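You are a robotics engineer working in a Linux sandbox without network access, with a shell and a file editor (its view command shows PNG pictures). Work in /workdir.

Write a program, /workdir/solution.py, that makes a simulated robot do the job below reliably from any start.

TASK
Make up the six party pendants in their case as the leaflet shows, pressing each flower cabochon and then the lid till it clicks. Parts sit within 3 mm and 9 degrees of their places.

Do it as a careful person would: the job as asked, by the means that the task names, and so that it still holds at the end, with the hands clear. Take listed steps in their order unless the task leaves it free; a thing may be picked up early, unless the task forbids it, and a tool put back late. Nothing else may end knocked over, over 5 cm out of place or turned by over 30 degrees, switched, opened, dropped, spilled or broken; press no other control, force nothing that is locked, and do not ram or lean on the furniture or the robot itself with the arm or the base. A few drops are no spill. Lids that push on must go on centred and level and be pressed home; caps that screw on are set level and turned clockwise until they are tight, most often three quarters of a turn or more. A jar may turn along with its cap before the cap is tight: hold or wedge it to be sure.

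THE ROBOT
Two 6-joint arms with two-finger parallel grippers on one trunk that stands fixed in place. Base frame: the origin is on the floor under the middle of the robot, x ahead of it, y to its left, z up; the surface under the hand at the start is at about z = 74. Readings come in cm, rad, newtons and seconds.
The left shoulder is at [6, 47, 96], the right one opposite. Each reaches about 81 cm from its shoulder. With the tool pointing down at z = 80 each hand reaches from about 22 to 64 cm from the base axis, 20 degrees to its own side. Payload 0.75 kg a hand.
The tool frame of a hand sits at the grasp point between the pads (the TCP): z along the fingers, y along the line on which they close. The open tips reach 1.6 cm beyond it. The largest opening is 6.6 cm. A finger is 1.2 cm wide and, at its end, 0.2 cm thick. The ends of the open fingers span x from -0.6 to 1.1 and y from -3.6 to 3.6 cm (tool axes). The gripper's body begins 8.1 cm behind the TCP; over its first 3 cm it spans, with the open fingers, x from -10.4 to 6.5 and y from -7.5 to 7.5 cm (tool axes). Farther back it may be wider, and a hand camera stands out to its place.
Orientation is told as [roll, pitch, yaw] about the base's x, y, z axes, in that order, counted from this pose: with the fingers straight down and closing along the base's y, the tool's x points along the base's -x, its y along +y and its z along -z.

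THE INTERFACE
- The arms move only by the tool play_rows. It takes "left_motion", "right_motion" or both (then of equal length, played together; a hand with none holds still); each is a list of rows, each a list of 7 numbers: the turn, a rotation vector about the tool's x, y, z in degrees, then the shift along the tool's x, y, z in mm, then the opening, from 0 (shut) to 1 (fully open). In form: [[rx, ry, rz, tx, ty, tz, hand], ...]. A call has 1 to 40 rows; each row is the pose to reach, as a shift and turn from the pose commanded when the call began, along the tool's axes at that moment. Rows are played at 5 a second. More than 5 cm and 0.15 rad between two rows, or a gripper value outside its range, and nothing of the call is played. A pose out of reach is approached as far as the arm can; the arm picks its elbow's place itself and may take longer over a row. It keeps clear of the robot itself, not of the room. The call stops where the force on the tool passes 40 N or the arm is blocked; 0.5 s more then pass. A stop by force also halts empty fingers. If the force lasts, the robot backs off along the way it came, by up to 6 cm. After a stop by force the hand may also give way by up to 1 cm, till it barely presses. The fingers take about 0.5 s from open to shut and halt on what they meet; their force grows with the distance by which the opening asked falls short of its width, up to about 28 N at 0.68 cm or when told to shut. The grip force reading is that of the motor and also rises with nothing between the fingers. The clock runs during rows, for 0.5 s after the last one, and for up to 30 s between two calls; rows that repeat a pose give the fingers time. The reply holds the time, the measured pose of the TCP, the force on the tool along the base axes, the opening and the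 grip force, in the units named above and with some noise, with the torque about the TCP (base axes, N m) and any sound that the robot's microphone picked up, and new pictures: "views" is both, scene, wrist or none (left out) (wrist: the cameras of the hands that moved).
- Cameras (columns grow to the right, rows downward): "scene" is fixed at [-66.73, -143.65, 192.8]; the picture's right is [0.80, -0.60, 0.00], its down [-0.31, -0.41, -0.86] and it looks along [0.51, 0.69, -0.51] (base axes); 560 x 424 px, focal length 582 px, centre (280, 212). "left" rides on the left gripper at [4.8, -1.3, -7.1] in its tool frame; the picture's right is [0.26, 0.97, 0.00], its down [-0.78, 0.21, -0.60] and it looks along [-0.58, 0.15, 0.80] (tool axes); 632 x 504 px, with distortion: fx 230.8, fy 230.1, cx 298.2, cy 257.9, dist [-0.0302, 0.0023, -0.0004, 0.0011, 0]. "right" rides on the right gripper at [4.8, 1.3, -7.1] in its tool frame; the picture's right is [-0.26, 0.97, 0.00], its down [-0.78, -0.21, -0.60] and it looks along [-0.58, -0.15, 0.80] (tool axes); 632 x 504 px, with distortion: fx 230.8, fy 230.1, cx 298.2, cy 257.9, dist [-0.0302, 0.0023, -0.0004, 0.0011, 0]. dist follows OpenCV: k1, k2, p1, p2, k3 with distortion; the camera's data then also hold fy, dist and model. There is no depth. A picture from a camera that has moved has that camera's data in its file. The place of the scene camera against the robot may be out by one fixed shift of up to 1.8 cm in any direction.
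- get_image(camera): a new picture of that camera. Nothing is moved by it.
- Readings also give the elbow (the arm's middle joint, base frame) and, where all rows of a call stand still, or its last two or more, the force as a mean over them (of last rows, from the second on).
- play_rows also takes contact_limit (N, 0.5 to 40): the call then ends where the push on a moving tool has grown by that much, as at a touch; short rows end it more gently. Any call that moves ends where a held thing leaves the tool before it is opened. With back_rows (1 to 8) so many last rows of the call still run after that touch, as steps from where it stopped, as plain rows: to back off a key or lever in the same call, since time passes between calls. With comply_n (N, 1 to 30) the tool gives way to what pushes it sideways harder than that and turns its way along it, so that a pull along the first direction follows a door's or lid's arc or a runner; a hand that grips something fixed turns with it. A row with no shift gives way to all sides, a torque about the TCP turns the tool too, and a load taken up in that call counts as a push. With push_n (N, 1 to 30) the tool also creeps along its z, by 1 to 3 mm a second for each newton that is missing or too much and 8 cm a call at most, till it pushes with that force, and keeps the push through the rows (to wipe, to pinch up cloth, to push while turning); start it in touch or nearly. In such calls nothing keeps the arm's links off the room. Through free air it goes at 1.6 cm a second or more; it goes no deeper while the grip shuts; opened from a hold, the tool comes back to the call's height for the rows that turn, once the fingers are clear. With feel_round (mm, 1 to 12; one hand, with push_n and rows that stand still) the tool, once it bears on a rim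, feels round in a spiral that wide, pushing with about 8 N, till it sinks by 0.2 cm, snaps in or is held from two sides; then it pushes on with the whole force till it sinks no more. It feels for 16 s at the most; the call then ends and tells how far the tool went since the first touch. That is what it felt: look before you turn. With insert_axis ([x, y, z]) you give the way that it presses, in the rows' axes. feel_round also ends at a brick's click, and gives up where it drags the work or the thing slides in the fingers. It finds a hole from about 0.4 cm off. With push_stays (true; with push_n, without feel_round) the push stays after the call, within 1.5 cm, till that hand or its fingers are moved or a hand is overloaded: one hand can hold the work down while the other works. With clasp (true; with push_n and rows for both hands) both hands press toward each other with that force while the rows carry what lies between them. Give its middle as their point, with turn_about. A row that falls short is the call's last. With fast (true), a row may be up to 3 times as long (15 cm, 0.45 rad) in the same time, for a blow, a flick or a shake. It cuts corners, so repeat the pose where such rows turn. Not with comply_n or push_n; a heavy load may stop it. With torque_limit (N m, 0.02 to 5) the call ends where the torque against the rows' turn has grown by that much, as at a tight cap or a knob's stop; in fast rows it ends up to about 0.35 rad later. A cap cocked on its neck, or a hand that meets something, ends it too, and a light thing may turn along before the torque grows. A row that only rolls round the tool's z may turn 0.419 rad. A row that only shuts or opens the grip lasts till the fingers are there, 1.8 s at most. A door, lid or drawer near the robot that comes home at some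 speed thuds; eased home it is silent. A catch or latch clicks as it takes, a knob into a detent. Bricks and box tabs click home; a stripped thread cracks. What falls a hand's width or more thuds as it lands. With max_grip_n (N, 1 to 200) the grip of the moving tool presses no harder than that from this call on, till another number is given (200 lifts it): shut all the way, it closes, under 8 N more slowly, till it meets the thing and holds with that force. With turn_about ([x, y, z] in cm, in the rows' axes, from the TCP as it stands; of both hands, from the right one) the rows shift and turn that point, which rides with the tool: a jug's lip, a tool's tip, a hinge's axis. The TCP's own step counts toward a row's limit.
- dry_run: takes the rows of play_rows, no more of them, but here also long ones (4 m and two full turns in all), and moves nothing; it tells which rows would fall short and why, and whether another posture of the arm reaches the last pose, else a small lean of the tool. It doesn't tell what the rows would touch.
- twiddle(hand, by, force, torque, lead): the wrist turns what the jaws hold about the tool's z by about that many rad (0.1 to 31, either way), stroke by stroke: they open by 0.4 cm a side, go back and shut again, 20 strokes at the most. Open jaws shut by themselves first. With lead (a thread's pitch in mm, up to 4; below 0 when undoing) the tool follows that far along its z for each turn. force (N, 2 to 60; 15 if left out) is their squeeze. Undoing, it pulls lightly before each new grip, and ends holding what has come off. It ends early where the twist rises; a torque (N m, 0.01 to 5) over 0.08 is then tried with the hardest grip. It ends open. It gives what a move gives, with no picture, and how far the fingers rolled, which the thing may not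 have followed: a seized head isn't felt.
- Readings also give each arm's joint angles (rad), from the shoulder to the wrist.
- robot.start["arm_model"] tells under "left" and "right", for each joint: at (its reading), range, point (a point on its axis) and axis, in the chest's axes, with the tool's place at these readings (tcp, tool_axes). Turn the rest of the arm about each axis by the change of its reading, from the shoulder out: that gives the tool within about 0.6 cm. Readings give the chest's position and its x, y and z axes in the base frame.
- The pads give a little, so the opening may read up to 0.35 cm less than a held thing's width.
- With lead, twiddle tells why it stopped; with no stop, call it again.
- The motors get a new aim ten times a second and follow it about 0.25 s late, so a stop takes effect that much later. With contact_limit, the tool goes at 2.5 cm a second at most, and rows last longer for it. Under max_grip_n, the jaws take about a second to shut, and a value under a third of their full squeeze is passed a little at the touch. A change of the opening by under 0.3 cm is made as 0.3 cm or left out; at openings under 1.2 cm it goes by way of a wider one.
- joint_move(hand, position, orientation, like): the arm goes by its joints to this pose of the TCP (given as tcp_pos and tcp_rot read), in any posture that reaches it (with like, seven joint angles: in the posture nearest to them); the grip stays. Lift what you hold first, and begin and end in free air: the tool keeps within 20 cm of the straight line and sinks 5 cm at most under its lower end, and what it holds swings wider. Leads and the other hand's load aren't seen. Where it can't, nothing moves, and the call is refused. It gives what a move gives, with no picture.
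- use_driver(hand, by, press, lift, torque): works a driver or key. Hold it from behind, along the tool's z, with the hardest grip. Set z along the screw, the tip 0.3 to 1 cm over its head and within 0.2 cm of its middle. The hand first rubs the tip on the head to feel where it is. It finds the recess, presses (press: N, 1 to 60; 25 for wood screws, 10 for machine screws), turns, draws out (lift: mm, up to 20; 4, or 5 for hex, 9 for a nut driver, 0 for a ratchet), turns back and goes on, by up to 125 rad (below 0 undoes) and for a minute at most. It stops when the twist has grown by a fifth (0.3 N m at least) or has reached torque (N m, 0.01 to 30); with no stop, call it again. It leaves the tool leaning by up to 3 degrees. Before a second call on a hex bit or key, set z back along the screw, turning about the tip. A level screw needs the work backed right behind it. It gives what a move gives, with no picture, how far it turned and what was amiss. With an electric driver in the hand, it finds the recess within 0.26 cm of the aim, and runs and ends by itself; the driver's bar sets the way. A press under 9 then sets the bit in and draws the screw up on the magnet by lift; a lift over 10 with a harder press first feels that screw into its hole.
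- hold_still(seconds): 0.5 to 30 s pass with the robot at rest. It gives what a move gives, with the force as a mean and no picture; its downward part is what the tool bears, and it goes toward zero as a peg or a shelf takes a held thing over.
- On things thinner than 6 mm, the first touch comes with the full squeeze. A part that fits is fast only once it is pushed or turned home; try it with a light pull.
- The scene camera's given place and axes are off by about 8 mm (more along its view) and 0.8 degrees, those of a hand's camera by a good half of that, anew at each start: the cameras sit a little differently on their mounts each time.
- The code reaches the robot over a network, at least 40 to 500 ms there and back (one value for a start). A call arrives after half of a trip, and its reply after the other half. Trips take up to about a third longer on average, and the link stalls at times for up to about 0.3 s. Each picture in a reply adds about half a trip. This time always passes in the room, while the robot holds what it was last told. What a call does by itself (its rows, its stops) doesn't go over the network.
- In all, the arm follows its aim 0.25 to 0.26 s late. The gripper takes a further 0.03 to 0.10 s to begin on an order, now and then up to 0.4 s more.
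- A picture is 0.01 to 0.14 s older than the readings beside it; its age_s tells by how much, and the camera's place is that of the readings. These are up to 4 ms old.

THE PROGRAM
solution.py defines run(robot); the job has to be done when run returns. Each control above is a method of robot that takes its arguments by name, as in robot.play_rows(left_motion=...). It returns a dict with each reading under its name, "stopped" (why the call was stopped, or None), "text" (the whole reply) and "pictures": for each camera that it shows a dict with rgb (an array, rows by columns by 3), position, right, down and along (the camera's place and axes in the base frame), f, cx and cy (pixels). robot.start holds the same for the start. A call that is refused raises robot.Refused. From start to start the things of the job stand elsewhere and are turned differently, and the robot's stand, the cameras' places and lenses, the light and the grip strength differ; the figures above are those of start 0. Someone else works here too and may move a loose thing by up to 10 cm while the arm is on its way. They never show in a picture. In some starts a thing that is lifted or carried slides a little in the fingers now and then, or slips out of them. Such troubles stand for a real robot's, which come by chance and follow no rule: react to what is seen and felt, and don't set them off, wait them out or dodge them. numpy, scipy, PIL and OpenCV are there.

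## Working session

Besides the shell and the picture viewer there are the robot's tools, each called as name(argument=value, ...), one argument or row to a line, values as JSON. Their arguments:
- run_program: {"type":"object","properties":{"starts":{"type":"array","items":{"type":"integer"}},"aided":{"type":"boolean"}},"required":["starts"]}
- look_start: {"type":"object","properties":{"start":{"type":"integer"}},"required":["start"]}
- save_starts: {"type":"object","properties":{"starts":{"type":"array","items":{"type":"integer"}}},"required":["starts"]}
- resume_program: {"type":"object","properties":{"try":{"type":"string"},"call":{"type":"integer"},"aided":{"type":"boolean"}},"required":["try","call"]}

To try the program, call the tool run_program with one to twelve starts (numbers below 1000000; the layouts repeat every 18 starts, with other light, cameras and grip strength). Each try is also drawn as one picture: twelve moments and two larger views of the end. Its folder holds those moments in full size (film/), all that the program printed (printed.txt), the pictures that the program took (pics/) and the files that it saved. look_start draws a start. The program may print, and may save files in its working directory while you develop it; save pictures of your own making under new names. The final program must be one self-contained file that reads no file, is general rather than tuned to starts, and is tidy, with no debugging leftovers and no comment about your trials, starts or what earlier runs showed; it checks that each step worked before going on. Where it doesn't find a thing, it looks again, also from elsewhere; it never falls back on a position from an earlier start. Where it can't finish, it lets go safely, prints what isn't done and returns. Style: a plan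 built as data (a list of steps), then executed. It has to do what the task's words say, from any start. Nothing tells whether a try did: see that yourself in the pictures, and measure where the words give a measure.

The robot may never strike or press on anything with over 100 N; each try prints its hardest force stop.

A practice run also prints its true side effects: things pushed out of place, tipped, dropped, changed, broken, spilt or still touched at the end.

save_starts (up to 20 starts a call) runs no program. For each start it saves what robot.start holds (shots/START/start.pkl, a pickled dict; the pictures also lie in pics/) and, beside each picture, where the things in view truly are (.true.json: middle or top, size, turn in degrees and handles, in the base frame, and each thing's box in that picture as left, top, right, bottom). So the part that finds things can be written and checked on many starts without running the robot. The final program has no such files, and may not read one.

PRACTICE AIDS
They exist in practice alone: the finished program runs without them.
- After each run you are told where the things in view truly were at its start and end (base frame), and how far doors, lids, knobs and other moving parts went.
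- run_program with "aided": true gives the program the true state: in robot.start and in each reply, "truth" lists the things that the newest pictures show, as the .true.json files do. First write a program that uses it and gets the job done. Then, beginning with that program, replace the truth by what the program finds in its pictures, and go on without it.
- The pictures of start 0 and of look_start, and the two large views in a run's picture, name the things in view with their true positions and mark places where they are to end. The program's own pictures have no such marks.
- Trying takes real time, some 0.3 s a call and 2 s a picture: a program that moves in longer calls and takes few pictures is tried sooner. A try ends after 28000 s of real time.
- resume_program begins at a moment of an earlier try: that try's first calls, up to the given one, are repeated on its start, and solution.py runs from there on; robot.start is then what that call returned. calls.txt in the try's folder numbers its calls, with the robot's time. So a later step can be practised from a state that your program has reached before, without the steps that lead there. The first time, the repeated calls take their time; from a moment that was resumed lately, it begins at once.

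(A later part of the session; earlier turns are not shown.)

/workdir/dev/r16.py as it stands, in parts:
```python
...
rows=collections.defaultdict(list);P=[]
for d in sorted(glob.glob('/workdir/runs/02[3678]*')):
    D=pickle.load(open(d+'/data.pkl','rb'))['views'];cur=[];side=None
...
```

run_program(
  starts=[158,145,146,152,155,160],
)

```text
start 158: the program ran to its end; ended at 1525 s after 877 calls; force stops 0; side effects: none; picture: runs/028_start158/film.png
truly, at the start (base frame, cm): round pendant setting middle [51.9, 33.4, 75.5], turned -78.0 degrees; square pendant setting middle [27.0, 11.8, 74.9], turned -95.0 degrees; hexagon pendant setting middle [42.5, 38.9, 75.1], turned -3.0 degrees; oval pendant setting middle [32.0, 30.2, 75.5], turned -65.0 degrees; triangle pendant setting middle [29.7, 39.2, 74.8], turned -65.0 degrees; red flower cabochon middle [52.5, -34.3, 74.6], turned 149.0 degrees; yellow flower cabochon middle [52.1, -19.4, 75.7], turned -149.0 degrees; blue flower cabochon middle [52.6, 12.6, 75.7], turned -5.0 degrees; pink flower cabochon middle [57.9, -18.3, 75.7], turned 85.0 degrees; purple flower cabochon middle [39.3, -26.8, 75.7], turned -160.0 degrees; green flower cabochon middle [27.2, -28.5, 74.9], turned 81.0 degrees; clear pendant case lid middle [36.0, 4.0, 76.2], turned -90.0 degrees; teal project board middle [43.5, 4.0, 74.5], turned -90.0 degrees; long pendant case middle [47.0, 4.0, 75.8], turned -90.0 degrees
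truly, at the end (base frame, cm): round pendant setting middle [46.8, 18.1, 76.3], turned -91.0 degrees; square pendant setting middle [46.8, 12.5, 76.3], turned -90.0 degrees; teardrop pendant setting middle [46.8, 6.9, 76.3], turned -91.0 degrees; hexagon pendant setting middle [46.8, 1.2, 76.3], turned -91.0 degrees; oval pendant setting middle [46.9, -4.4, 76.3], turned -90.0 degrees; triangle pendant setting middle [46.8, -10.0, 76.3], turned -90.0 degrees; red flower cabochon middle [46.5, 18.1, 76.8], turned -54.0 degrees; yellow flower cabochon middle [46.5, 12.5, 76.8], turned 89.0 degrees; blue flower cabochon middle [46.5, 6.9, 76.8], turned -91.0 degrees; pink flower cabochon middle [46.5, 1.2, 76.8], turned 88.0 degrees; purple flower cabochon middle [46.6, -4.5, 76.8], turned 91.0 degrees; green flower cabochon middle [46.5, -10.0, 76.8], turned -90.0 degrees; clear pendant case lid middle [46.9, 4.0, 76.8], turned -90.0 degrees
All six pendants are made up and the case is shut.

start 145: the program ran to its end; ended at 1540 s after 878 calls; force stops 0; side effects: none; picture: runs/028_start145/film.png
truly, at the start (base frame, cm): round pendant setting middle [34.0, 29.3, 75.5], turned 137.0 degrees; square pendant setting middle [28.8, 36.7, 75.5], turned -115.0 degrees; teardrop pendant setting middle [28.9, 12.5, 75.5], turned -113.0 degrees; hexagon pendant setting middle [59.0, 6.1, 75.2], turned 157.0 degrees; oval pendant setting middle [58.8, 19.2, 75.4], turned 56.0 degrees; triangle pendant setting middle [45.7, 26.6, 75.5], turned 84.0 degrees; red flower cabochon middle [49.1, -25.2, 75.7], turned -45.0 degrees; yellow flower cabochon middle [31.1, -29.1, 75.7], turned 114.0 degrees; blue flower cabochon middle [27.0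, -16.9, 74.6], turned 7.0 degrees; pink flower cabochon middle [55.1, -7.0, 75.7], turned -4.0 degrees; purple flower cabochon middle [35.3, -19.4, 75.7], turned 44.0 degrees; green flower cabochon middle [27.3, -2.8, 74.6], turned -137.0 degrees; clear pendant case lid middle [36.0, 4.0, 76.2], turned -90.0 degrees; teal project board middle [43.5, 4.0, 74.5], turned -90.0 degrees; long pendant case middle [47.0, 4.0, 75.8], turned -90.0 degrees
truly, at the end (base frame, cm): round pendant setting middle [46.9, 18.0, 76.3], turned -91.0 degrees; square pendant setting middle [46.9, 12.4, 76.3], turned -90.0 degrees; teardrop pendant setting middle [46.9, 6.8, 76.3], turned -90.0 degrees; hexagon pendant setting middle [46.9, 1.2, 76.3], turned -91.0 degrees; oval pendant setting middle [46.9, -4.5, 76.3], turned -92.0 degrees; triangle pendant setting middle [46.8, -10.1, 76.3], turned -90.0 degrees; red flower cabochon middle [46.6, 18.0, 76.8], turned -4.0 degrees; yellow flower cabochon middle [46.6, 12.4, 76.8], turned -90.0 degrees; blue flower cabochon middle [46.6, 6.8, 76.8], turned -89.0 degrees; pink flower cabochon middle [46.6, 1.2, 76.8], turned -32.0 degrees; purple flower cabochon middle [46.6, -4.5, 76.8], turned -92.0 degrees; green flower cabochon middle [46.6, -10.1, 76.8], turned -90.0 degrees; clear pendant case lid middle [46.9, 3.9, 76.8], turned -90.0 degrees
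All six pendants are made up and the case is shut.

start 146: the program ran to its end; ended at 1354 s after 772 calls; force stops 0; side effects: none; picture: runs/028_start146/film.png
truly, at the start (base frame, cm): round pendant setting middle [51.5, 35.9, 75.5], turned -139.0 degrees; square pendant setting middle [28.9, 11.9, 75.5], turned 122.0 degrees; teardrop pendant setting middle [56.8, 16.2, 75.5], turned -136.0 degrees; hexagon pendant setting middle [55.0, 7.0, 75.5], turned -122.0 degrees; oval pendant setting middle [51.7, 27.1, 75.5], turned -125.0 degrees; triangle pendant setting middle [57.2, 39.1, 75.0], turned 3.0 degrees; red flower cabochon middle [30.4, -26.3, 75.7], turned -175.0 degrees; yellow flower cabochon middle [32.0, -19.4, 75.7], turned 139.0 degrees; blue flower cabochon middle [57.0, -10.3, 75.7], turned -105.0 degrees; pink flower cabochon middle [52.8, -3.2, 75.7], turned -99.0 degrees; purple flower cabochon middle [45.6, -29.9, 75.7], turned 55.0 degrees; green flower cabochon middle [57.6, -16.2, 75.7], turned -77.0 degrees; clear pendant case lid middle [36.0, 4.0, 76.2], turned -90.0 degrees; long pendant case middle [47.0, 4.0, 75.8], turned -90.0 degrees; teal project board middle [43.5, 4.0, 74.5], turned -90.0 degrees; pendant set leaflet middle [77.9, 15.1, 87.3], turned -83.0 degrees
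truly, at the end (base frame, cm): square pendant setting middle [46.8, 12.5, 76.3], turned -91.0 degrees; teardrop pendant setting middle [46.8, 6.8, 76.3], turned -90.0 degrees; hexagon pendant setting middle [46.8, 1.2, 76.3], turned -91.0 degrees; oval pendant setting middle [46.9, -4.5, 76.3], turned -90.0 degrees; triangle pendant setting middle [46.9, -10.0, 76.3], turned -90.0 degrees; blue flower cabochon middle [46.5, 6.8, 76.8], turned -89.0 degrees; pink flower cabochon middle [46.5, 1.2, 76.8], turned -91.0 degrees; purple flower cabochon middle [46.6, -4.5, 76.8], turned -90.0 degrees; green flower cabochon middle [46.7, -10.0, 76.8], turned -89.0 degrees; clear pendant case lid middle [46.9, 4.0, 76.8], turned -90.0 degrees
All six pendants are made up and the case is shut.

start 152: the program ran to its end; ended at 1547 s after 848 calls; force stops 0; side effects: none; picture: runs/028_start152/film.png
truly, at the start (base frame, cm): round pendant setting middle [58.9, 39.2, 75.0], turned -155.0 degrees; square pendant setting middle [55.7, 15.9, 75.5], turned -41.0 degrees; teardrop pendant setting middle [48.3, 30.3, 75.5], turned 89.0 degrees; hexagon pendant setting middle [55.6, 23.0, 75.5], turned 91.0 degrees; oval pendant setting middle [29.1, 39.6, 74.4], turned -68.0 degrees; triangle pendant setting middle [48.8, 36.3, 75.5], turned -64.0 degrees; red flower cabochon middle [37.2, -33.7, 74.6], turned -3.0 degrees; yellow flower cabochon middle [47.8, -28.9, 75.7], turned 21.0 degrees; blue flower cabochon middle [53.1, 2.2, 75.7], turned 85.0 degrees; pink flower cabochon middle [53.4, 8.3, 75.7], turned 37.0 degrees; purple flower cabochon middle [36.8, -27.0, 75.7], turned 165.0 degrees; green flower cabochon middle [57.7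, -23.8, 75.7], turned -63.0 degrees; clear pendant case lid middle [37.4, -3.7, 76.2], turned -94.0 degrees; teal project board middle [43.5, 4.0, 74.5], turned -90.0 degrees; long pendant case middle [47.0, 4.0, 75.8], turned -90.0 degrees
truly, at the end (base frame, cm): round pendant setting middle [46.7, 18.3, 76.3], turned -91.0 degrees; square pendant setting middle [46.7, 12.7, 76.3], turned -90.0 degrees; teardrop pendant setting middle [46.7, 7.0, 76.3], turned -90.0 degrees; hexagon pendant setting middle [46.8, 1.5, 76.3], turned -89.0 degrees; oval pendant setting middle [46.8, -4.2, 76.3], turned -91.0 degrees; triangle pendant setting middle [46.8, -9.8, 76.3], turned -91.0 degrees; red flower cabochon middle [46.4, 18.3, 76.8], turned -127.0 degrees; yellow flower cabochon middle [46.4, 12.7, 76.8], turned -1.0 degrees; blue flower cabochon middle [46.4, 7.0, 76.8], turned -91.0 degrees; pink flower cabochon middle [46.5, 1.5, 76.8], turned 31.0 degrees; purple flower cabochon middle [46.5, -4.2, 76.8], turned -91.0 degrees; green flower cabochon middle [46.0, -9.5, 76.8], turned 28.0 degrees; clear pendant case lid middle [46.8, 4.2, 76.8], turned -90.0 degrees
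All six pendants are made up and the case is shut.

start 155: the program ran to its end; ended at 1729 s after 855 calls; force stops 0; side effects: none; picture: runs/028_start155/film.png
truly, at the start (base frame, cm): round pendant setting middle [54.7, 20.8, 75.5], turned -2.0 degrees; square pendant setting middle [59.3, 30.3, 75.1], turned -67.0 degrees; teardrop pendant setting middle [36.2, 39.2, 75.1], turned -172.0 degrees; hexagon pendant setting middle [51.0, 33.7, 75.5], turned 108.0 degrees; oval pendant setting middle [27.8, 1.5, 75.2], turned 86.0 degrees; triangle pendant setting middle [60.1, 16.6, 74.9], turned -72.0 degrees; red flower cabochon middle [53.4, -35.0, 74.6], turned 144.0 degrees; yellow flower cabochon middle [33.0, -24.6, 75.7], turned 81.0 degrees; blue flower cabochon middle [57.9, -23.6, 75.7], turned -45.0 degrees; pink flower cabochon middle [54.7, -17.4, 75.7], turned -52.0 degrees; purple flower cabochon middle [37.1, -27.4, 75.7], turned -178.0 degrees; green flower cabochon middle [26.5, -15.9, 74.6], turned 166.0 degrees; clear pendant case lid middle [36.0, 4.0, 76.2], turned -90.0 degrees; teal project board middle [43.5, 4.0, 74.5], turned -90.0 degrees; long pendant case middle [47.0, 4.0, 75.8], turned -90.0 degrees
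truly, at the end (base frame, cm): round pendant setting middle [46.8, 18.0, 76.3], turned -90.0 degrees; square pendant setting middle [46.8, 12.4, 76.3], turned -89.0 degrees; teardrop pendant setting middle [46.7, 6.8, 76.3], turned -88.0 degrees; hexagon pendant setting middle [46.8, 1.2, 76.3], turned -90.0 degrees; oval pendant setting middle [46.8, -4.5, 76.3], turned -89.0 degrees; triangle pendant setting middle [46.7, -10.1, 76.3], turned -90.0 degrees; red flower cabochon middle [46.5, 18.0, 76.8], turned 104.0 degrees; yellow flower cabochon middle [46.5, 12.4, 76.8], turned -179.0 degrees; blue flower cabochon middle [46.4, 6.8, 76.8], turned -90.0 degrees; pink flower cabochon middle [46.5, 1.2, 76.8], turned -30.0 degrees; purple flower cabochon middle [46.5, -4.5, 76.8], turned -90.0 degrees; green flower cabochon middle [45.9, -10.4, 76.8], turned 151.0 degrees; clear pendant case lid middle [46.8, 3.9, 76.8], turned -90.0 degrees
All six pendants are made up and the case is shut.

start 160: the program ran to its end; ended at 1972 s after 974 calls; force stops 1, the hardest at 40 N; side effects: none; picture: runs/028_start160/film.png
truly, at the start (base frame, cm): round pendant setting middle [37.5, 17.7, 75.0], turned 179.0 degrees; square pendant setting middle [64.9, 20.2, 75.5], turned 61.0 degrees; teardrop pendant setting middle [39.4, 24.0, 75.5], turned -91.0 degrees; hexagon pendant setting middle [52.6, 35.6, 75.5], turned 20.0 degrees; oval pendant setting middle [46.4, 32.8, 75.5], turned 76.0 degrees; triangle pendant setting middle [69.2, 30.8, 75.0], turned -40.0 degrees; red flower cabochon middle [58.9, -28.5, 75.7], turned -57.0 degrees; yellow flower cabochon middle [39.7, -31.8, 74.6], turned -73.0 degrees; blue flower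 cabochon middle [59.5, -17.8, 75.7], turned -48.0 degrees; pink flower cabochon middle [38.7, -12.5, 75.7], turned -16.0 degrees; purple flower cabochon middle [50.4, -35.0, 74.6], turned 58.0 degrees; green flower cabochon middle [70.2, -21.3, 74.9], turned -47.0 degrees; clear pendant case lid middle [46.0, 4.0, 76.2], turned -90.0 degrees; teal project board middle [53.5, 4.0, 74.5], turned -90.0 degrees; long pendant case middle [57.0, 4.0, 75.8], turned -90.0 degrees
truly, at the end (base frame, cm): round pendant setting middle [56.6, 18.0, 76.3], turned -90.0 degrees; square pendant setting middle [56.5, 12.4, 76.3], turned -90.0 degrees; teardrop pendant setting middle [56.6, 6.8, 76.3], turned -91.0 degrees; hexagon pendant setting middle [56.6, 1.2, 76.3], turned -90.0 degrees; oval pendant setting middle [56.7, -4.4, 76.3], turned -88.0 degrees; triangle pendant setting middle [56.5, -10.0, 76.3], turned -90.0 degrees; red flower cabochon middle [56.3, 18.0, 76.8], turned -124.0 degrees; yellow flower cabochon middle [56.2, 12.4, 76.8], turned 1.0 degrees; blue flower cabochon middle [56.3, 6.8, 76.8], turned -90.0 degrees; pink flower cabochon middle [56.3, 1.2, 76.8], turned -31.0 degrees; purple flower cabochon middle [56.4, -4.4, 76.8], turned -91.0 degrees; green flower cabochon middle [55.7, -10.3, 76.8], turned 149.0 degrees; clear pendant case lid middle [56.6, 4.0, 76.8], turned -90.0 degrees
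All six pendants are made up and the case is shut.
```

```bash
cd /workdir; for r in runs/028*; do echo == $r $(grep -c -E '!! \w+ (snap|click)' $r/out.txt) snaps; grep -E "PRINT|settle False|!!.*(force|reach|thud|left the)|reg .*True" $r/out.txt | grep -v "All six" | cut -c1-140 ; done; sed -i 's/02\[3678\]/028/' dev/r16.py; python3 dev/r16.py 2>/dev/null; grep -h recog runs/02[678]*/out.txt | sed -E "s/.*\] \[\('([a-z ]+)', ([0-9.]+).*/\2/" | grep -E "^[0-9]" | sort -n | awk '$1<1.15{printf "%s ",$1}'; cp dev/lib.py dev/lib_028.py
```

```text
== runs/028_start145 7 snaps
[267]    !! left None stopped in row 15 (left hand): the held thing left the tool; the commanded pose is now the measured one [2.0, -1.2, 0.
[267] PRINT lay the hexagon setting in its recess: the left arm was held up (stopped in row 15 (left hand): the held thing left the tool; th
== runs/028_start146 7 snaps
[29]    reg left True (3.46 -0.02 0.00 y0 t0)
== runs/028_start152 7 snaps
[204] PRINT lay the round setting in its recess: the round setting did not drop into its place
== runs/028_start155 7 snaps
== runs/028_start158 7 snaps
[762] PRINT put the green cabochon on: the green cabochon did not drop into its place
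== runs/028_start160 7 snaps
[26]    reg left True (3.48 -0.05 0.00 y-0 t0)
[397] PRINT lay the triangle setting in its recess: the fingers did not close on the triangle setting as they should
[780]    !! right None stopped in row 3 (right hand): the force on the tool passed its limit at 40 N (the readings are from after the stop);
R lean F Fz first dr dt mvr mvt ok
2 [49.78  0.   16.   21.6   0.03 -0.08  0.02  0.01 -0.01  1.  ] [0.03 0.01]
3 [53.74  0.   12.   17.07 -0.05 -0.06 -0.02  0.02 -0.02  1.  ] [0.03 0.01]
10 [53.18 -0.01 18.   21.62  0.03 -0.09  0.01  0.01  0.01  1.  ] [0.05 0.01]
7 [58.77  0.17 10.86 14.17  0.04 -0.11 -0.01 -0.01 -0.01  1.  ] [0.03 0.02]
7 [58.47  0.17 20.   21.06  0.04 -0.15 -0.01 -0.01 -0.02  1.  ] [0.07 0.02]
6 [61.73  0.34 11.33 14.57 -0.06 -0.11  0.01  0.01 -0.02  1.  ] [0.05 0.02]
2 [61.74  0.33 18.   17.15  0.01 -0.19 -0.07 -0.04 -0.04  1.  ] [0. 0.]
3 [65.24  0.45 12.   12.9  -0.07 -0.14 -0.02 -0.01  0.    1.  ] [0.03 0.01]
2 [66.2   0.43 20.   20.55  0.06 -0.34  0.03 -0.14  0.03  0.5 ] [0.04 0.03]
1 [68.62  0.5  24.   21.6  -0.01 -0.52 -0.04 -0.07 -0.05  1.  ] [0. 0.]
[[66.1   0.45 20.   20.4   0.06 -0.31 -0.07 -0.17  0.03  0.  ]]
(array([ 8., 12., 16., 20., 24.]), array([ 3, 16, 10, 11,  3]))
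0.91 0.91 0.93 0.93 0.94 0.94 0.94 0.94 0.95 0.95 0.95 0.96 0.98 1.01 1.02 1.07 1.08 1.09 1.1 1.1 1.11 1.13 1.13 1.14 1.14 1.14 
```

```bash
cd /workdir && grep -E "recog .*\] \[\('[a-z ]+', (0\.|1\.0)" runs/02[678]*/out.txt | cut -c6-150 | sed 's/.out.txt//' ; awk -F'[][]' '$2>=184 && $2<=206' runs/028_start152/out.txt | cut -c1-190; echo;  awk -F'[][]' '$2>=730 && $2<=764' runs/028_start158/out.txt | cut -c1-190; echo; awk -F'[][]' '$2>=380 && $2<=410' runs/028_start160/out.txt | cut -c1-190
```

```text
026_start111:[376]   recog [ 3.25 -2.75] [('hexagon ', 1.02, '(3.42 -2.47 1.09 y3 t13)'), ('hexagon ', 1.01, 0), ('oval set', 0.22, 27)] 
027_start140:[103]   recog [-16.25 -32.75] [('green ca', 1.01, '(-15.82 -33.06 -0.17 y-9 t90)')] 
027_start140:[791]   recog [-15.82 -32.98] [('green ca', 0.96, '(-15.79 -32.96 -0.03 y-11 t89)')] 
027_start140:[807]   recog [-15.82 -32.97] [('green ca', 0.91, '(-15.78 -32.96 0.00 y-11 t89)')] 
027_start140:[823]   recog [-15.81 -32.98] [('green ca', 0.95, '(-15.80 -32.96 -0.01 y-11 t89)')] 
027_start140:[839]   recog [-15.82 -32.99] [('green ca', 0.93, '(-15.79 -32.96 -0.02 y-11 t89)')] 
027_start140:[855]   recog [-15.83 -32.98] [('green ca', 0.94, '(-15.79 -32.95 0.01 y-11 t89)')] 
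027_start140:[871]   recog [-15.81 -32.98] [('green ca', 0.95, '(-15.78 -32.95 0.00 y-11 t89)')] 
027_start140:[887]   recog [-15.85 -32.94] [('green ca', 0.91, '(-15.84 -33.01 -0.15 y-127 t88)')] 
027_start140:[903]   recog [-15.82 -32.98] [('green ca', 0.95, '(-15.79 -32.96 -0.01 y-131 t89)')] 
027_start140:[919]   recog [-15.81 -32.99] [('green ca', 0.98, '(-15.81 -33.00 -0.14 y-9 t89)')] 
027_start140:[935]   recog [-15.83 -32.99] [('green ca', 0.93, '(-15.79 -32.95 -0.01 y109 t89)')] 
027_start140:[951]   recog [-15.85 -32.94] [('green ca', 0.94, '(-15.79 -32.97 -0.01 y-130 t89)')] 
027_start140:[967]   recog [-15.82 -32.98] [('green ca', 0.94, '(-15.79 -32.96 -0.01 y-11 t89)')] 
027_start140:[983]   recog [-15.82 -32.98] [('green ca', 0.94, '(-15.79 -32.96 -0.01 y-11 t89)')] 
027_start140:[989]   recog [-15.82 -32.98] [('green ca', 1.08, '(-15.87 -32.96 -0.23 y-126 t87)'), ('green ca', 1.02, 86)] 
028_start155:[115]   recog [-15.5  -2.5] [('oval set', 1.07, '(-15.32 -2.58 -0.24 y174 t24)'), ('oval set', 1.02, 25), ('teardrop', 0.83,
028_start158:[702]   recog [-15.84 -33.01] [('green ca', 1.09, '(-15.81 -33.02 -0.19 y-8 t89)')] 
[184]    m round se [-0.01  0.   -0.    0.    0.    0.01] [0.8]
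[185]   picked 3.10 3.21 [-0.03 -0.03  0.02  0.01  0.    0.  ]
[187]    still round se  [0.8]
[189]    still round se  [0.81]
[196]    settle True 7 [-0.02 -0.02  0.11  0.    0.   -0.  ]
[197]    still round se  [0.81]
[197]   release 
[204]    m round se [ 0.02  0.06  0.18  0.13 -0.04 -0.02] [0.87 0.88 0.82]
[204] PRINT lay the round setting in its recess: the round setting did not drop into its place

[731]   recog [ -8.4  -26.85] [('green ca', 1.52, '(-7.97 -26.88 0.00 y121 t0)'), ('green ca', 0.37, 72)] 
[731]    face 1.16
[731]   plan green cabochon (-7.97 -26.88 0.00 y121 t0) right 60 0.0 h0.38 direct 
[733]    m green ca [-0.01  0.02 -0.01  0.   -0.   -0.  ] [1.]
[735]    m green ca [-0.01  0.   -0.   -0.    0.    0.  ] [1.]
[736]    settle True 1 [-0.04  0.05 -0.08 -0.   -0.   -0.01]
[738]    settle True 1 [-0.05 -0.01 -0.03  0.01 -0.01  0.  ]
[740]    m green ca [-0.04  0.02 -0.02 -0.   -0.01 -0.01] [0.98]
[741]   picked 2.74 2.80 [ 0.    0.   -0.03  0.01 -0.   -0.  ]
[744]    still green ca  [0.28]
[744]    m green ca [-0.15  0.07  0.36 -0.   -0.01  0.02] [0.54]
[744]    m green ca [ 0.04 -0.04 -0.05 -0.05 -0.03 -0.01] [0.61]
[744]    SLID [-0.05 -0.06 -0.02  0.02 -0.06 -0.01]
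[746]    still green ca  [0.4]
[746]    m green ca [-0.31  0.17  0.55 -0.   -0.   -0.  ] [0.7]
[746]    SLID [ 0.14 -0.06 -0.1   0.   -0.    0.  ]
[754]    settle True 8 [ 0.05 -0.06  0.15 -0.   -0.    0.  ] [0.68 0.88 1.08 0.13 1.19 1.18] [ 0.   -0.   -0.01  0.01  0.01  0.  ] [-0.2, -1.3, 4.5]
[755]    still green ca  [0.53]
[755]    m green ca [ 0.05 -0.    0.05  0.    0.   -0.  ] [0.54]
[755]   release 
[762]    reg right False (3.40 -0.07 0.00 y-0 t0)
[762]    m green ca [ 0.37 -0.13  0.33 -0.01  0.    0.02] [0.74 0.97 0.91]
[762] PRINT put the green cabochon on: the green cabochon did not drop into its place
[764]   plan green cabochon (3.21 -14.20 1.59 y1 t1) right -120 0.0 h0.38 direct 

[386]   recog [15.14 26.29] [('triangle', 1.52, '(15.22 26.28 -0.27 y61 t44)'), ('triangle', 1.51, 44), ('yellow c', 0.67, 41)] 
[386]    face 0.66
[386]   plan triangle setting (15.22 26.28 -0.27 y61 t44) left 180 1.2 h0.91 stop (-9.33 24.13 0.53 y-150 t151) 
[390]    m triangle [-0.02  0.02 -0.02 -0.   -0.   -0.01] [0.94]
[392]    m triangle [-0.    0.01 -0.   -0.    0.01 -0.  ] [0.96]
[393]    settle True 1 [-0.02 -0.04 -0.06  0.01  0.01 -0.  ]
[396]    settle True 2 [-0.04  0.05 -0.05  0.02 -0.   -0.  ]
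[397] PRINT lay the triangle setting in its recess: the fingers did not close on the triangle setting as they should
[407]   recog [15.41 26.26] [('triangle', 1.6, '(15.48 25.10 -0.24 y21 t24)'), ('triangle', 1.6, 24), ('yellow c', 0.69, 126)] 
[407]    face 0.69
[407]   plan triangle setting (15.48 25.10 -0.24 y21 t24) left 60 -0.8 h0.63 stop (-13.16 -6.08 0.49 y-30 t157) 
[410]    m triangle [ 0.01  0.02  0.01 -0.01  0.   -0.  ] [0.97]
```

```bash
cd /workdir; ls; ls src dev; cat dev/build.sh; wc -l src/* dev/lib.py solution.py; diff dev/lib.py dev/lib_028.py && echo same
```

```text
dev
pics
runs
shots
solution.py
src
start0
dev:
G.pkl
__pycache__
base.py
build.sh
calib_data.pkl
cam.py
data.py
ed.py
f1.py
f2.py
f3.py
f4.py
f5.py
g1.py
g2.py
geo.py
harness.py
k1.py
k2.py
k3.py
k4.py
k5.py
k6.py
k7.py
k8.py
k9.py
kin.py
lay.py
ld.py
lib.py
lib_028.py
mont.py
o.sh
p1.py
p2.py
p3.py
p4.py
p5.py
p6.py
p7.py
p8.py
p9.py
plot.py
q1.py
q2.py
q3.py
r1.py
r10.py
r11.py
r12.py
r13.py
r14.py
r15.py
r16.py
r17.py
r2.py
r3.py
r4.py
r5.py
r6.py
r7.py
r8.py
r9.py
rig.py
s.sh
sd.py
sv.py
t1.py
t2.py
t3.py
t4.py
t5.py
v1.py
v2.py
v3.py
v4.py
v5.py

src:
a_geometry.py
b_shapes.py
c_vision.py
d_arm.py
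e_parts.py
f_plan.py
g_scene.py
h_job.py
#!/bin/bash
cd /workdir; cat src/[a-y]_*.py > dev/lib.py; (cat dev/lib.py dev/harness.py; echo "FAULTS={$1};FLIPS=[$2]") > solution.py; python3 -c "import solution"
   161 src/a_geometry.py
    94 src/b_shapes.py
   274 src/c_vision.py
   313 src/d_arm.py
   338 src/e_parts.py
   126 src/f_plan.py
   194 src/g_scene.py
   281 src/h_job.py
  1781 dev/lib.py
  1861 solution.py
  5423 total
same
```

```bash
cd /workdir; cat src/a_geometry.py src/b_shapes.py
```

```text
"""Make up six party pendants in their case and close it.

Lengths are in cm, angles in rad.  The world frame sits on the middle of the project board's
top, x away from the robot.  A hand's frame has the tool's axes and sits between the fingertips.
"""
from collections import namedtuple
from contextlib import suppress
from functools import cached_property

import cv2
import numpy as np
from scipy.spatial.transform import Rotation


class Trouble(Exception):
    """A step did not work, and may be tried again."""


class DeadEnd(Exception):
    """A step cannot be done."""


# ---------------------------------------------------------------- poses

DOWN = np.diag([-1., 1., -1.])


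def turn(axis, angle):
    """Rotation matrices about the x, y or z axis (0, 1, 2)."""
    i, j = (axis + 1) % 3, (axis + 2) % 3
    R = np.zeros(np.shape(angle) + (3, 3))
    R[..., axis, axis] = 1
    R[..., i, i] = R[..., j, j] = np.cos(angle)
    R[..., j, i] = np.sin(angle)
    R[..., i, j] = -np.sin(angle)
    return R


def pose(R=np.eye(3), p=(0, 0, 0)):
    T = np.zeros(np.broadcast_shapes(np.shape(R)[:-2], np.shape(p)[:-1]) + (4, 4))
    T[..., :3, :3], T[..., :3, 3], T[..., 3, 3] = R, p, 1
    return T


def flat(x, y, yaw=0., z=0.):
    return pose(turn(2, yaw), np.stack(np.broadcast_arrays(x, y, z), -1))


def planar(x):
    return flat(x[..., 0], x[..., 1], x[..., 2])


def downward(x, y, z, yaw=0., pitch=0.):
    """A hand pose with the fingers down; a pitch raises the camera's side."""
    return pose(turn(2, yaw) @ DOWN @ turn(1, pitch), (x, y, z))


def raised(T, height):
    return pose(p=(0, 0, height)) @ T


def inv(T):
    return np.linalg.inv(T)


def apply(T, points):
    return points @ np.swapaxes(T[..., :3, :3], -1, -2) + T[..., None, :3, 3]


def rotation(vector):
    return Rotation.from_rotvec(vector).as_matrix()


def rotvec(T):
    return Rotation.from_matrix(T[:3, :3]).as_rotvec()


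def nudge(x):
    """The pose of a small shift x[:3] and turn x[3:6]."""
    return pose(rotation(x[..., 3:6]), x[..., :3])


def difference(A, B):
    """Shift and turn that lead from A to B, along A's axes."""
    D = inv(A) @ B
    return np.r_[D[:3, 3], rotvec(D)]


def distance(A, B):
    return np.linalg.norm(A[:2, 3] - B[:2, 3])


def yaw_of(T):
    return np.arctan2(T[1, 0] - T[0, 1], T[0, 0] + T[1, 1])


def tilt_of(T):
    return np.arccos(np.clip(T[2, 2], -1, 1))


def unit(v):
    return v / (np.linalg.norm(v, axis=-1, keepdims=True) + 1e-12)


def grid(*axes):
    return np.stack(np.meshgrid(*axes, indexing='ij'), -1).reshape(-1, len(axes))


def at_height(points, z):
    return np.c_[points, np.broadcast_to(z, len(points))]


def jacobian(function, x):
    y = function(x)
    return y, np.stack([(function(x + 1e-5 * e) - y) / 1e-5 for e in np.eye(len(x))], -1)


# ---------------------------------------------------------------- the arm's links

UPPER_ARM, FOREARM, WRIST, ELBOW_BEND = 30.585, 30., 20., .19595
TIPS = pose(p=(.2, 0, 1.6))
JOINT_STOPS = np.array([[-3.04, -1.8, .3, -3.04, -1.8, -3.04], [3.04, 1.21, 3.09, 3.04, 2.19, 3.04]])


def forward(q):
    """The TCP's pose, seen from the shoulder, at the joint angles q."""
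    upper = turn(2, q[0]) @ turn(1, q[1] + ELBOW_BEND)
    fore = turn(2, q[0]) @ turn(1, q[1] + q[2])
    R = fore @ turn(2, q[3]) @ turn(1, q[4]) @ turn(2, q[5])
    return pose(R, upper[:, 2] * UPPER_ARM + fore[:, 2] * FOREARM + R[:, 2] * WRIST)


def backward(T):
    """Joint angles for TCP poses; one out of reach is approached with the elbow almost straight."""
    wrist = T[..., :3, 3] - T[..., :3, 2] * WRIST
    swing = np.arctan2(wrist[..., 1], wrist[..., 0])
    span = (wrist ** 2).sum(-1) - UPPER_ARM ** 2 - FOREARM ** 2
    bend = np.arccos(np.clip(span / (2 * UPPER_ARM * FOREARM), -1, .975))
    lean = (np.arctan2(np.hypot(wrist[..., 0], wrist[..., 1]), wrist[..., 2])
            - np.arctan2(FOREARM * np.sin(bend), UPPER_ARM + FOREARM * np.cos(bend)))
    M = turn(1, -lean - bend) @ turn(2, -swing) @ T[..., :3, :3]
    return np.stack([swing, lean - ELBOW_BEND, bend + ELBOW_BEND,
                     np.arctan2(M[..., 1, 2], M[..., 0, 2]),
                     np.arccos(np.clip(M[..., 2, 2], -1, 1)),
                     np.arctan2(M[..., 2, 1], -M[..., 2, 0])], -1)


def joint_room(q):
    """How far the joints are inside the range in which the arm works well."""
    low, high = np.array([[-2.9, -1.6, .55, -2.6, .3, -2.95], [2.9, 1.18, 2.95, 2.6, 2.1, 2.95]])
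    return np.minimum(q - low, high - q).min(-1)


def levers(q):
    """How much the arm's weight bears on each joint, as a share of the most that it can."""
    out = np.sin(q[1] + ELBOW_BEND), np.sin(q[1] + q[2])
    hand = (turn(1, q[1] + q[2]) @ turn(2, q[3]) @ turn(1, q[4]))
    return np.array([0, .5 * out[0] + .4 * out[1] + .1 * hand[0, 2], .8 * out[1] + .2 * hand[0, 2],
                     out[1] * hand[1, 2], -hand[2, 0], 0])


# ---------------------------------------------------------------- the things' shapes

TABLE, TABLE_EDGE = -1.1, -18.7
BOARD_HALF, BOARD_BORDER = np.array([15.04, 34.1]), .42
CASE_HALF, INSERT_HALF = np.array([2.95, 17.5]), np.array([2.593, 17.14])
CASE_RIM, INSERT_TOP, RECESS_FLOOR, SETTING_FLOOR = .667, 1.386, .871, .33
RECESS_MARGIN, RECESS_PITCH, RECESS_SHIFT = .343, 5.6, -.292
NOTCH_RADIUS, LOOP_AHEAD = .491, .46
ANGLES = np.radians(np.arange(360) + .5)


def directions(angles):
    return np.stack([np.cos(angles), np.sin(angles)], -1)


def ring(radius, count):
    return radius * directions(np.arange(count) * 2 * np.pi / count)


def around(discs):
    """The outline round some discs (x, y, radius), as a function of its normal."""
    discs = np.array(discs, float)

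    def outline(normals):
        chosen = discs[np.argmax(normals @ discs[:, :2].T + discs[:, 2], -1)]
        return chosen[..., :2] + normals * chosen[..., 2:]
    return outline


def ellipse(*half):
    return lambda normals: unit(normals * half) * half


def rectangle(half, radius):
    return around([(*(sign * (half - radius)), radius) for sign in grid((1, -1), (1, -1))])


def beyond(points, half):
    """How far points lie outside a rectangle about the origin."""
    return (abs(points[..., :2]) - half).max(-1)


def trace(outline, margin, count):
    """Evenly spaced points on an outline grown by a margin, and their normals."""
    normals = directions(np.r_[ANGLES, ANGLES[0]])
    both = np.c_[outline(normals) + normals * margin, normals]
    length = np.r_[0, np.cumsum(np.linalg.norm(np.diff(both[:, :2], axis=0), axis=1))]
    marks = (np.arange(count) + .5) * length[-1] / count
    both = np.stack([np.interp(marks, length, column) for column in both.T], -1)
    return both[:, :2], unit(both[:, 2:])


class Shape:
    """A pendant's form: its cabochon's outline and colour, and its recess.  x points to the loop."""

    def __init__(self, name, slot, outline, symmetry, colour, rgb):
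        self.name, self.outline, self.symmetry = name, outline, symmetry
        self.colour, self.rgb = colour, np.array(rgb, float)
        ends = outline(directions(np.array([0, np.pi])))[:, 0]
        self.loop = np.array([ends[0] + LOOP_AHEAD, 0])
        self.recess = flat(RECESS_SHIFT - ends.mean(), (2.5 - slot) * RECESS_PITCH, z=RECESS_FLOOR)


def polygon(corners, radius, rounding):
    return around([(*middle, rounding) for middle in ring(radius, corners)])


SHAPES = [
    Shape('round', 0, around([(0, 0, 1.354)]), 24, 'red', (200, 45, 45)),
    Shape('square', 1, rectangle(np.array([1.258, 1.258]), .449), 4, 'yellow', (205, 165, 35)),
    Shape('teardrop', 2, around([(-.338, 0, 1.183), (1.267, 0, .254)]), 1, 'blue', (55, 110, 185)),
    Shape('hexagon', 3, polygon(6, 1.145, .305), 6, 'pink', (205, 115, 145)),
    Shape('oval', 4, ellipse(1.52, 1.124), 2, 'purple', (130, 65, 165)),
    Shape('triangle', 5, polygon(3, 1.315, .426), 3, 'green', (70, 145, 70)),
]

# A finger, in the hand's frame with y counted outward from its pad: the corners along its
# silhouette, and two convex pieces that cover it.
FINGER_LINES = np.array([[(-2.07, .452, -4.6), (-.417, 0, 0)], [(-.417, 0, 0), (.417, 0, 0)],
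                         [(.545, .222, 0), (1.119, 1.389, -2.8)]])
FINGER_PIECES = [
    np.array([(-.417, 0, 0), (.417, 0, 0), (.545, .222, 0), (-.417, .222, 0), (-2.07, .452, -4.6),
              (-2.07, 2.2, -4.6), (1.49, 2.14, -4.6), (1.49, .45, -4.6)]),
    np.array([(1.45, .4, -4.4), (1.45, 2.1, -4.4), (2.1, .4, -5.3), (2.1, 2.4, -5.3), (2.4, .4, -6.3),
              (2.4, 2.6, -6.3), (2.4, .5, -9), (2.4, 3.5, -9), (-2.9, .5, -6.8), (-2.07, .45, -4.6),
              (-2.9, 3, -6.8), (-1.5, .4, -9.5)])]
FULL_OPENING = 6.6


def on_fingers(points, opening):
    """Points of the one finger and of its mirror image, in the hand's frame."""
    return [(points + (0, opening / 2, 0)) * (1, side, 1) for side in (1, -1)]
```

```bash
cd /workdir; cat src/c_vision.py
```

```text
# ---------------------------------------------------------------- pictures and edges

BRIGHT, DARK = (1 / 3, 1 / 3, 1 / 3), (-1 / 3, -1 / 3, -1 / 3)
TEAL, GOLD, PALE = (-1., .5, .5), (.7, .15, -.85), (-.5, -.1, .6)

Tint = namedtuple('Tint', 'hue breadth glare')
BOARD_CHROMA, BOARD_RGB = np.array([-.38, .045]), np.array([100, 150, 157])
SURFACE_POINTS = grid(np.arange(-18., 24), np.arange(-44., 45))


def chroma(rgb):
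    """Red and blue against green, whatever the brightness."""
    level = np.log(rgb + 8)
    return level[..., ::2] - level[..., 1:2]


def sample(image, uv):
    """The image's values at the pixel places uv."""
    places = uv.reshape(-1, 2).astype(np.float32)
    rows = np.resize(places, (len(places) // 1024 + 1, 1024, 2))
    values = cv2.remap(image, rows, None, cv2.INTER_LINEAR, borderMode=cv2.BORDER_REPLICATE)
    return values.reshape(-1, *image.shape[2:])[:len(places)].reshape(uv.shape[:-1] + image.shape[2:])


class View:
    """A hand camera's picture, its pose in the world, and which of its pixels are not hidden."""

    def __init__(self, picture):
        self.rgb = cv2.GaussianBlur(picture['rgb'].astype(np.float32), (0, 0), .6)
        self.focal = np.array([picture['f'], picture.get('fy', picture['f'])])
        self.centre = np.array([picture['cx'], picture['cy']])
        self.lens = picture.get('dist', [0] * 5)
        self.pose = np.eye(4)
        self.clear = np.zeros(self.rgb.shape[:2], np.uint8)
        self.clear[4:-4, 4:-4] = 1
        self.layers = {}

    @cached_property
    def colours(self):
        """Each pixel's hue, and from 0 to 1 how vivid and how pale it is beside the board's teal."""
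        on_board = beyond(SURFACE_POINTS, BOARD_HALF) < 0
        uv = self.project(at_height(SURFACE_POINTS, np.where(on_board, 0, TABLE)))
        casts = (chroma(sample(self.rgb, uv)) - on_board[:, None] * BOARD_CHROMA)[self.shows(uv)]
        c = chroma(self.rgb) - (np.median(casts, 0) if len(casts) else 0)
        teal = np.clip(c @ BOARD_CHROMA / (BOARD_CHROMA @ BOARD_CHROMA), 0, 1.5)
        vivid = np.clip((np.linalg.norm(c - teal[..., None] * BOARD_CHROMA, axis=-1) - .08) / .17, 0, 1)
        return np.float32([np.arctan2(c[..., 1], c[..., 0]), vivid, (1 - vivid) * np.clip(1.2 - 1.6 * teal, 0, 1)])

    @cached_property
    def detail(self):
        """From 0 to 1, how much each pixel differs from its neighbours."""
        slope = np.hypot(*(cv2.Sobel(self.rgb, -1, *order) / 8 for order in ((1, 0), (0, 1)))).max(-1)
        return np.clip(slope / (self.rgb.max(-1) + 60) / .03 - .4, 0, 1)

    def layer(self, mix, blur=0.):
        """One or several mixes of red, green and blue, or how much of a tint there is."""
        if (mix, blur) not in self.layers:
            if blur:
                image = cv2.GaussianBlur(self.layer(mix), (0, 0), blur)
            elif isinstance(mix, Tint):
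                hue, vivid, pale = self.colours
                image = np.float32(vivid * np.exp((np.cos(hue - mix.hue) - 1) / mix.breadth ** 2) + mix.glare * pale)
            else:
                image = self.rgb @ np.float32(mix).T
            self.layers[mix, blur] = image
        return self.layers[mix, blur]

    def pixels(self, points):
        """Where points in the camera's frame show."""
        depth = np.maximum(points[..., 2], .2 * np.hypot(points[..., 0], points[..., 1]) + 1e-6)
        x, y = points[..., 0] / depth, points[..., 1] / depth
        k1, k2, p1, p2, k3 = self.lens
        r = x * x + y * y
        gain = 1 + r * (k1 + r * (k2 + r * k3))
        return np.stack([x * gain + 2 * p1 * x * y + p2 * (r + 2 * x * x),
                         y * gain + p1 * (r + 2 * y * y) + 2 * p2 * x * y], -1) * self.focal + self.centre

    def project(self, points):
        return self.pixels(apply(inv(self.pose), points))

    def shows(self, uv):
        return sample(self.clear, uv) > 0

    def hide(self, points, margin=3):
        """Mark what the convex body round some points in the camera's frame covers."""
        hull = cv2.convexHull(np.round(self.pixels(points)).astype(np.int32))
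        cv2.fillConvexPoly(self.clear, hull, 0)
        cv2.polylines(self.clear, [hull], True, 0, 2 * margin)

    def across(self, T, points, tangents):
        """Pixel places of edge points, and the picture's direction from outside to inside."""
        uv = self.pixels(apply(T, points))
        along = unit(self.pixels(apply(T, points + .01 * tangents)) - uv)
        return uv, along[..., ::-1] * (1, -1)


def find_steps(image, uv, normal, reach):
    """The rising step nearest to each pixel place along its normal: how far off, and how steep."""
    marks = np.arange(-reach - 1, reach + 1.1, .5)
    line = uv[:, None] + normal[:, None] * marks[:, None]
    side = normal[:, None, ::-1] * (1, -1)
    profile = sum(sample(image, line + k * side) for k in (-1, 0, 1)) / 3
    slope = np.atleast_3d(profile[:, 2:] - profile[:, :-2]).max(2)
    before, at, after, marks = slope[:, :-2], slope[:, 1:-1], slope[:, 2:], marks[2:-2]
    peaks = np.where((at >= after) & (at > before), at, 0)
    k = np.argmax(np.minimum(peaks, 12) * np.exp(-.5 * (marks / reach) ** 2) + .02 * peaks, 1)
    pick = np.arange(len(k)), k
    bend = np.minimum(before[pick] - 2 * at[pick] + after[pick], -1e-6)
    return marks[k] + .25 * np.clip((before[pick] - after[pick]) / bend, -1, 1), peaks[pick]


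def flat_edge(points, normals, z):
    """Level edge points whose normals point to the side where the layer is low."""
    return at_height(points, z), at_height(normals[:, ::-1] * (-1, 1), 0)


def facing(eye, points, normals):
    return ((eye[:2] - points) * normals).sum(1) > 0


def fit(targets, covariance, reaches, start=0., noise=.7):
    """Fit unknowns x, at first 0 with the given covariance, so that edges lie on a picture's steps.

    A target is (view, edges, place): place(x) is the thing's pose in the camera's frame, and
    edges(eye) lists (layer, points, tangents) as seen from eye.  Returns x, its covariance, and
    for each target how many edge points were in view and how many of them were met.
    """
    x, prior = np.zeros(len(covariance)) + start, np.linalg.inv(covariance)
    for reach in reaches:
        matches, seen = [], []
        for view, edges, place in targets:
            T, found = place(x), [np.zeros((0, 7))]
            seen.append(0)
            for mix, points, tangents in edges(inv(T)[:3, 3]):
                uv, normal = view.across(T, points, tangents)
                shown = view.shows(uv)
                if shown.any():
                    off, steep = find_steps(view.layer(mix), uv[shown], normal[shown], reach)
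                    rows = np.c_[points[shown], uv[shown] + normal[shown] * off[:, None], normal[shown]]
                    found.append(rows[steep > 3])
                    seen[-1] += shown.sum()
            matches.append(np.vstack(found))

        def misses(x):
            return np.concatenate([((view.pixels(apply(place(x), m[:, :3])) - m[:, 3:5]) * m[:, 5:]).sum(1)
                                   for (view, _, place), m in zip(targets, matches)])
        r, J = jacobian(misses, x)
        step = np.zeros(len(x))
        for _ in range(4):
            weight = 1 / (1 + ((r + J @ step) / (.25 * reach)) ** 2) / max(noise, .3 * reach) ** 2
            information = J.T @ (J * weight[:, None]) + prior
            step = -np.linalg.solve(information, J.T @ (weight * r) + prior @ x)
        x = x + step
    hits = np.split(abs(misses(x)) < .7, np.cumsum([len(m) for m in matches])[:-1])
    return x, np.linalg.inv(information), np.array(seen), np.array([hit.sum() for hit in hits])


def contrast(targets, xs, width):
    """For many values of the unknowns: how well the edges lie on steps, within about width pixels."""
    total = np.zeros(len(xs))
    for view, edges, place in targets:
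        poses = place(xs)
        for mix, points, tangents in edges(inv(poses[0])[:3, 3]):
            uv, normal = view.across(poses, points[::2], tangents[::2])
            image = view.layer(mix, .5 * width)
            rise = sample(image, uv + width * normal) - sample(image, uv - width * normal)
            total += (np.tanh(np.atleast_3d(rise).max(2) / 25) * view.shows(uv)).sum(1)
    return total


def explore(targets, covariance, widths, count=600):
    """A first value for fit(), from ever narrower random draws."""
    random = np.random.default_rng(0)
    best = np.zeros((1, len(covariance)))
    spread = 1.3 * np.linalg.cholesky(covariance).T
    for width in widths:
        xs = np.vstack([best, best[random.integers(len(best), size=count)]
                        + random.normal(size=(count, len(covariance))) @ spread])
        best = xs[np.argsort(-contrast(targets, xs, width))[:6]]
        spread = spread * .45
    return best[0]


class Chart:
    """The work area from above, on a level plane."""
    CORNER, SIZE = np.array([-30., -50.]), np.array([60, 100])

    def __init__(self, z, scale):
        self.scale, self.shape = scale, tuple(self.SIZE * scale)
        self.points = at_height(self.place(grid(*map(np.arange, self.shape))), z)

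    def place(self, cells):
        return self.CORNER + np.asarray(cells) / self.scale

    def draw(self, view):
        """The view's colours on the plane, and where it shows them."""
        uv = view.project(self.points).reshape(*self.shape, 2)
        return sample(view.rgb, uv), view.shows(uv)


def spot(views, edges, z, blur, yaws, within=np.inf):
    """The level pose at which a large thing's edges match the views best, anywhere within a rectangle."""
    chart = Chart(z, 3)
    groups = edges(np.array([0, 0, 65.]))
    slopes = {mix: np.zeros((*chart.shape, 2), np.float32) for mix, _, _ in groups}
    for view in views:
        rgb, shown = chart.draw(view)
        shown = cv2.erode(shown.astype(np.uint8), np.ones((5, 5)))
        for mix in slopes:
            slopes[mix] += np.tanh(np.dstack(np.gradient(rgb @ np.float32(mix))) / 10) * shown[..., None]
    half = int(max(np.linalg.norm(points, axis=1).max() for _, points, _ in groups) * chart.scale) + 2
    slopes = {mix: np.pad(cv2.GaussianBlur(image, (0, 0), blur * chart.scale), ((half,) * 2, (half,) * 2, (0, 0)))
              for mix, image in slopes.items()}
    best = -np.inf, None
    for yaw in yaws:
        stencils = {mix: np.zeros((2 * half + 1, 2 * half + 1, 2), np.float32) for mix in slopes}
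        for mix, points, tangents in groups:
            cells = np.round(points @ turn(2, yaw).T * chart.scale).astype(int) + half
            stencils[mix][cells[:, 0], cells[:, 1]] += (tangents @ turn(2, yaw + np.pi / 2).T)[:, :2]
        score = sum(cv2.matchTemplate(slopes[mix], stencils[mix], cv2.TM_CCORR) for mix in slopes)
        score[beyond(chart.points, within).reshape(chart.shape) > 0] = -np.inf
        if score.max() > best[0]:
            best = score.max(), np.r_[chart.place(np.unravel_index(score.argmax(), score.shape)), yaw]
    return best[1]


def finger_edges(opening):
    shares = np.linspace(.08, .92, 12)[:, None]
    points = np.vstack([a + (b - a) * shares for a, b in FINGER_LINES])
    tangents = np.repeat(FINGER_LINES[:, 1] - FINGER_LINES[:, 0], len(shares), 0)
    both = np.vstack(on_fingers(points, opening)), np.vstack([-tangents, tangents * (1, -1, 1)])
    return lambda eye: [(DARK, *both)]


BOARD_OUTLINE = trace(rectangle(BOARD_HALF - BOARD_BORDER, .01), 0, 300)
INSERT_OUTLINE = trace(rectangle(INSERT_HALF, .2), 0, 200)


def board_edges(eye):
    points, normals = BOARD_OUTLINE
    sight = at_height(points, 0) - eye
    bleed = .0018 * np.linalg.norm(sight, axis=1, keepdims=True)
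    return [(TEAL, *flat_edge(points - normals * bleed, normals, 0))]


def recess_outline(shape):
    points, normals = trace(shape.outline, RECESS_MARGIN, 48)
    keep = (points[:, 0] < 0) | (abs(points[:, 1]) > .6)
    notch = directions(np.linspace(-1.3, 1.3, 7))
    points = np.vstack([points[keep], shape.loop + NOTCH_RADIUS * notch])
    return points + shape.recess[:2, 3], np.vstack([normals[keep], notch])


RECESS_OUTLINES = {shape: recess_outline(shape) for shape in SHAPES}


def case_edges(empty):
    """The dark insert's outline, and the light floors of the empty recesses."""
    def edges(eye):
        points, normals = INSERT_OUTLINE
        found = [(DARK, *flat_edge(points, normals, np.where(facing(eye, points, normals), CASE_RIM, INSERT_TOP)))]
        for points, normals in (RECESS_OUTLINES[shape] for shape in empty):
            heights = np.where(facing(eye, points, normals), INSERT_TOP, RECESS_FLOOR)
            found.append((BRIGHT, *flat_edge(points, normals, heights)))
        return found
    return edges


def content_edges(parts):
    """The edges of parts that sit in the case."""
    return lambda eye: [(mix, apply(part.seat, points), tangents @ part.seat[:3, :3].T) for part in parts
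                        for mix, points, tangents in part.edges(apply(inv(part.seat), eye[None])[0])]
```

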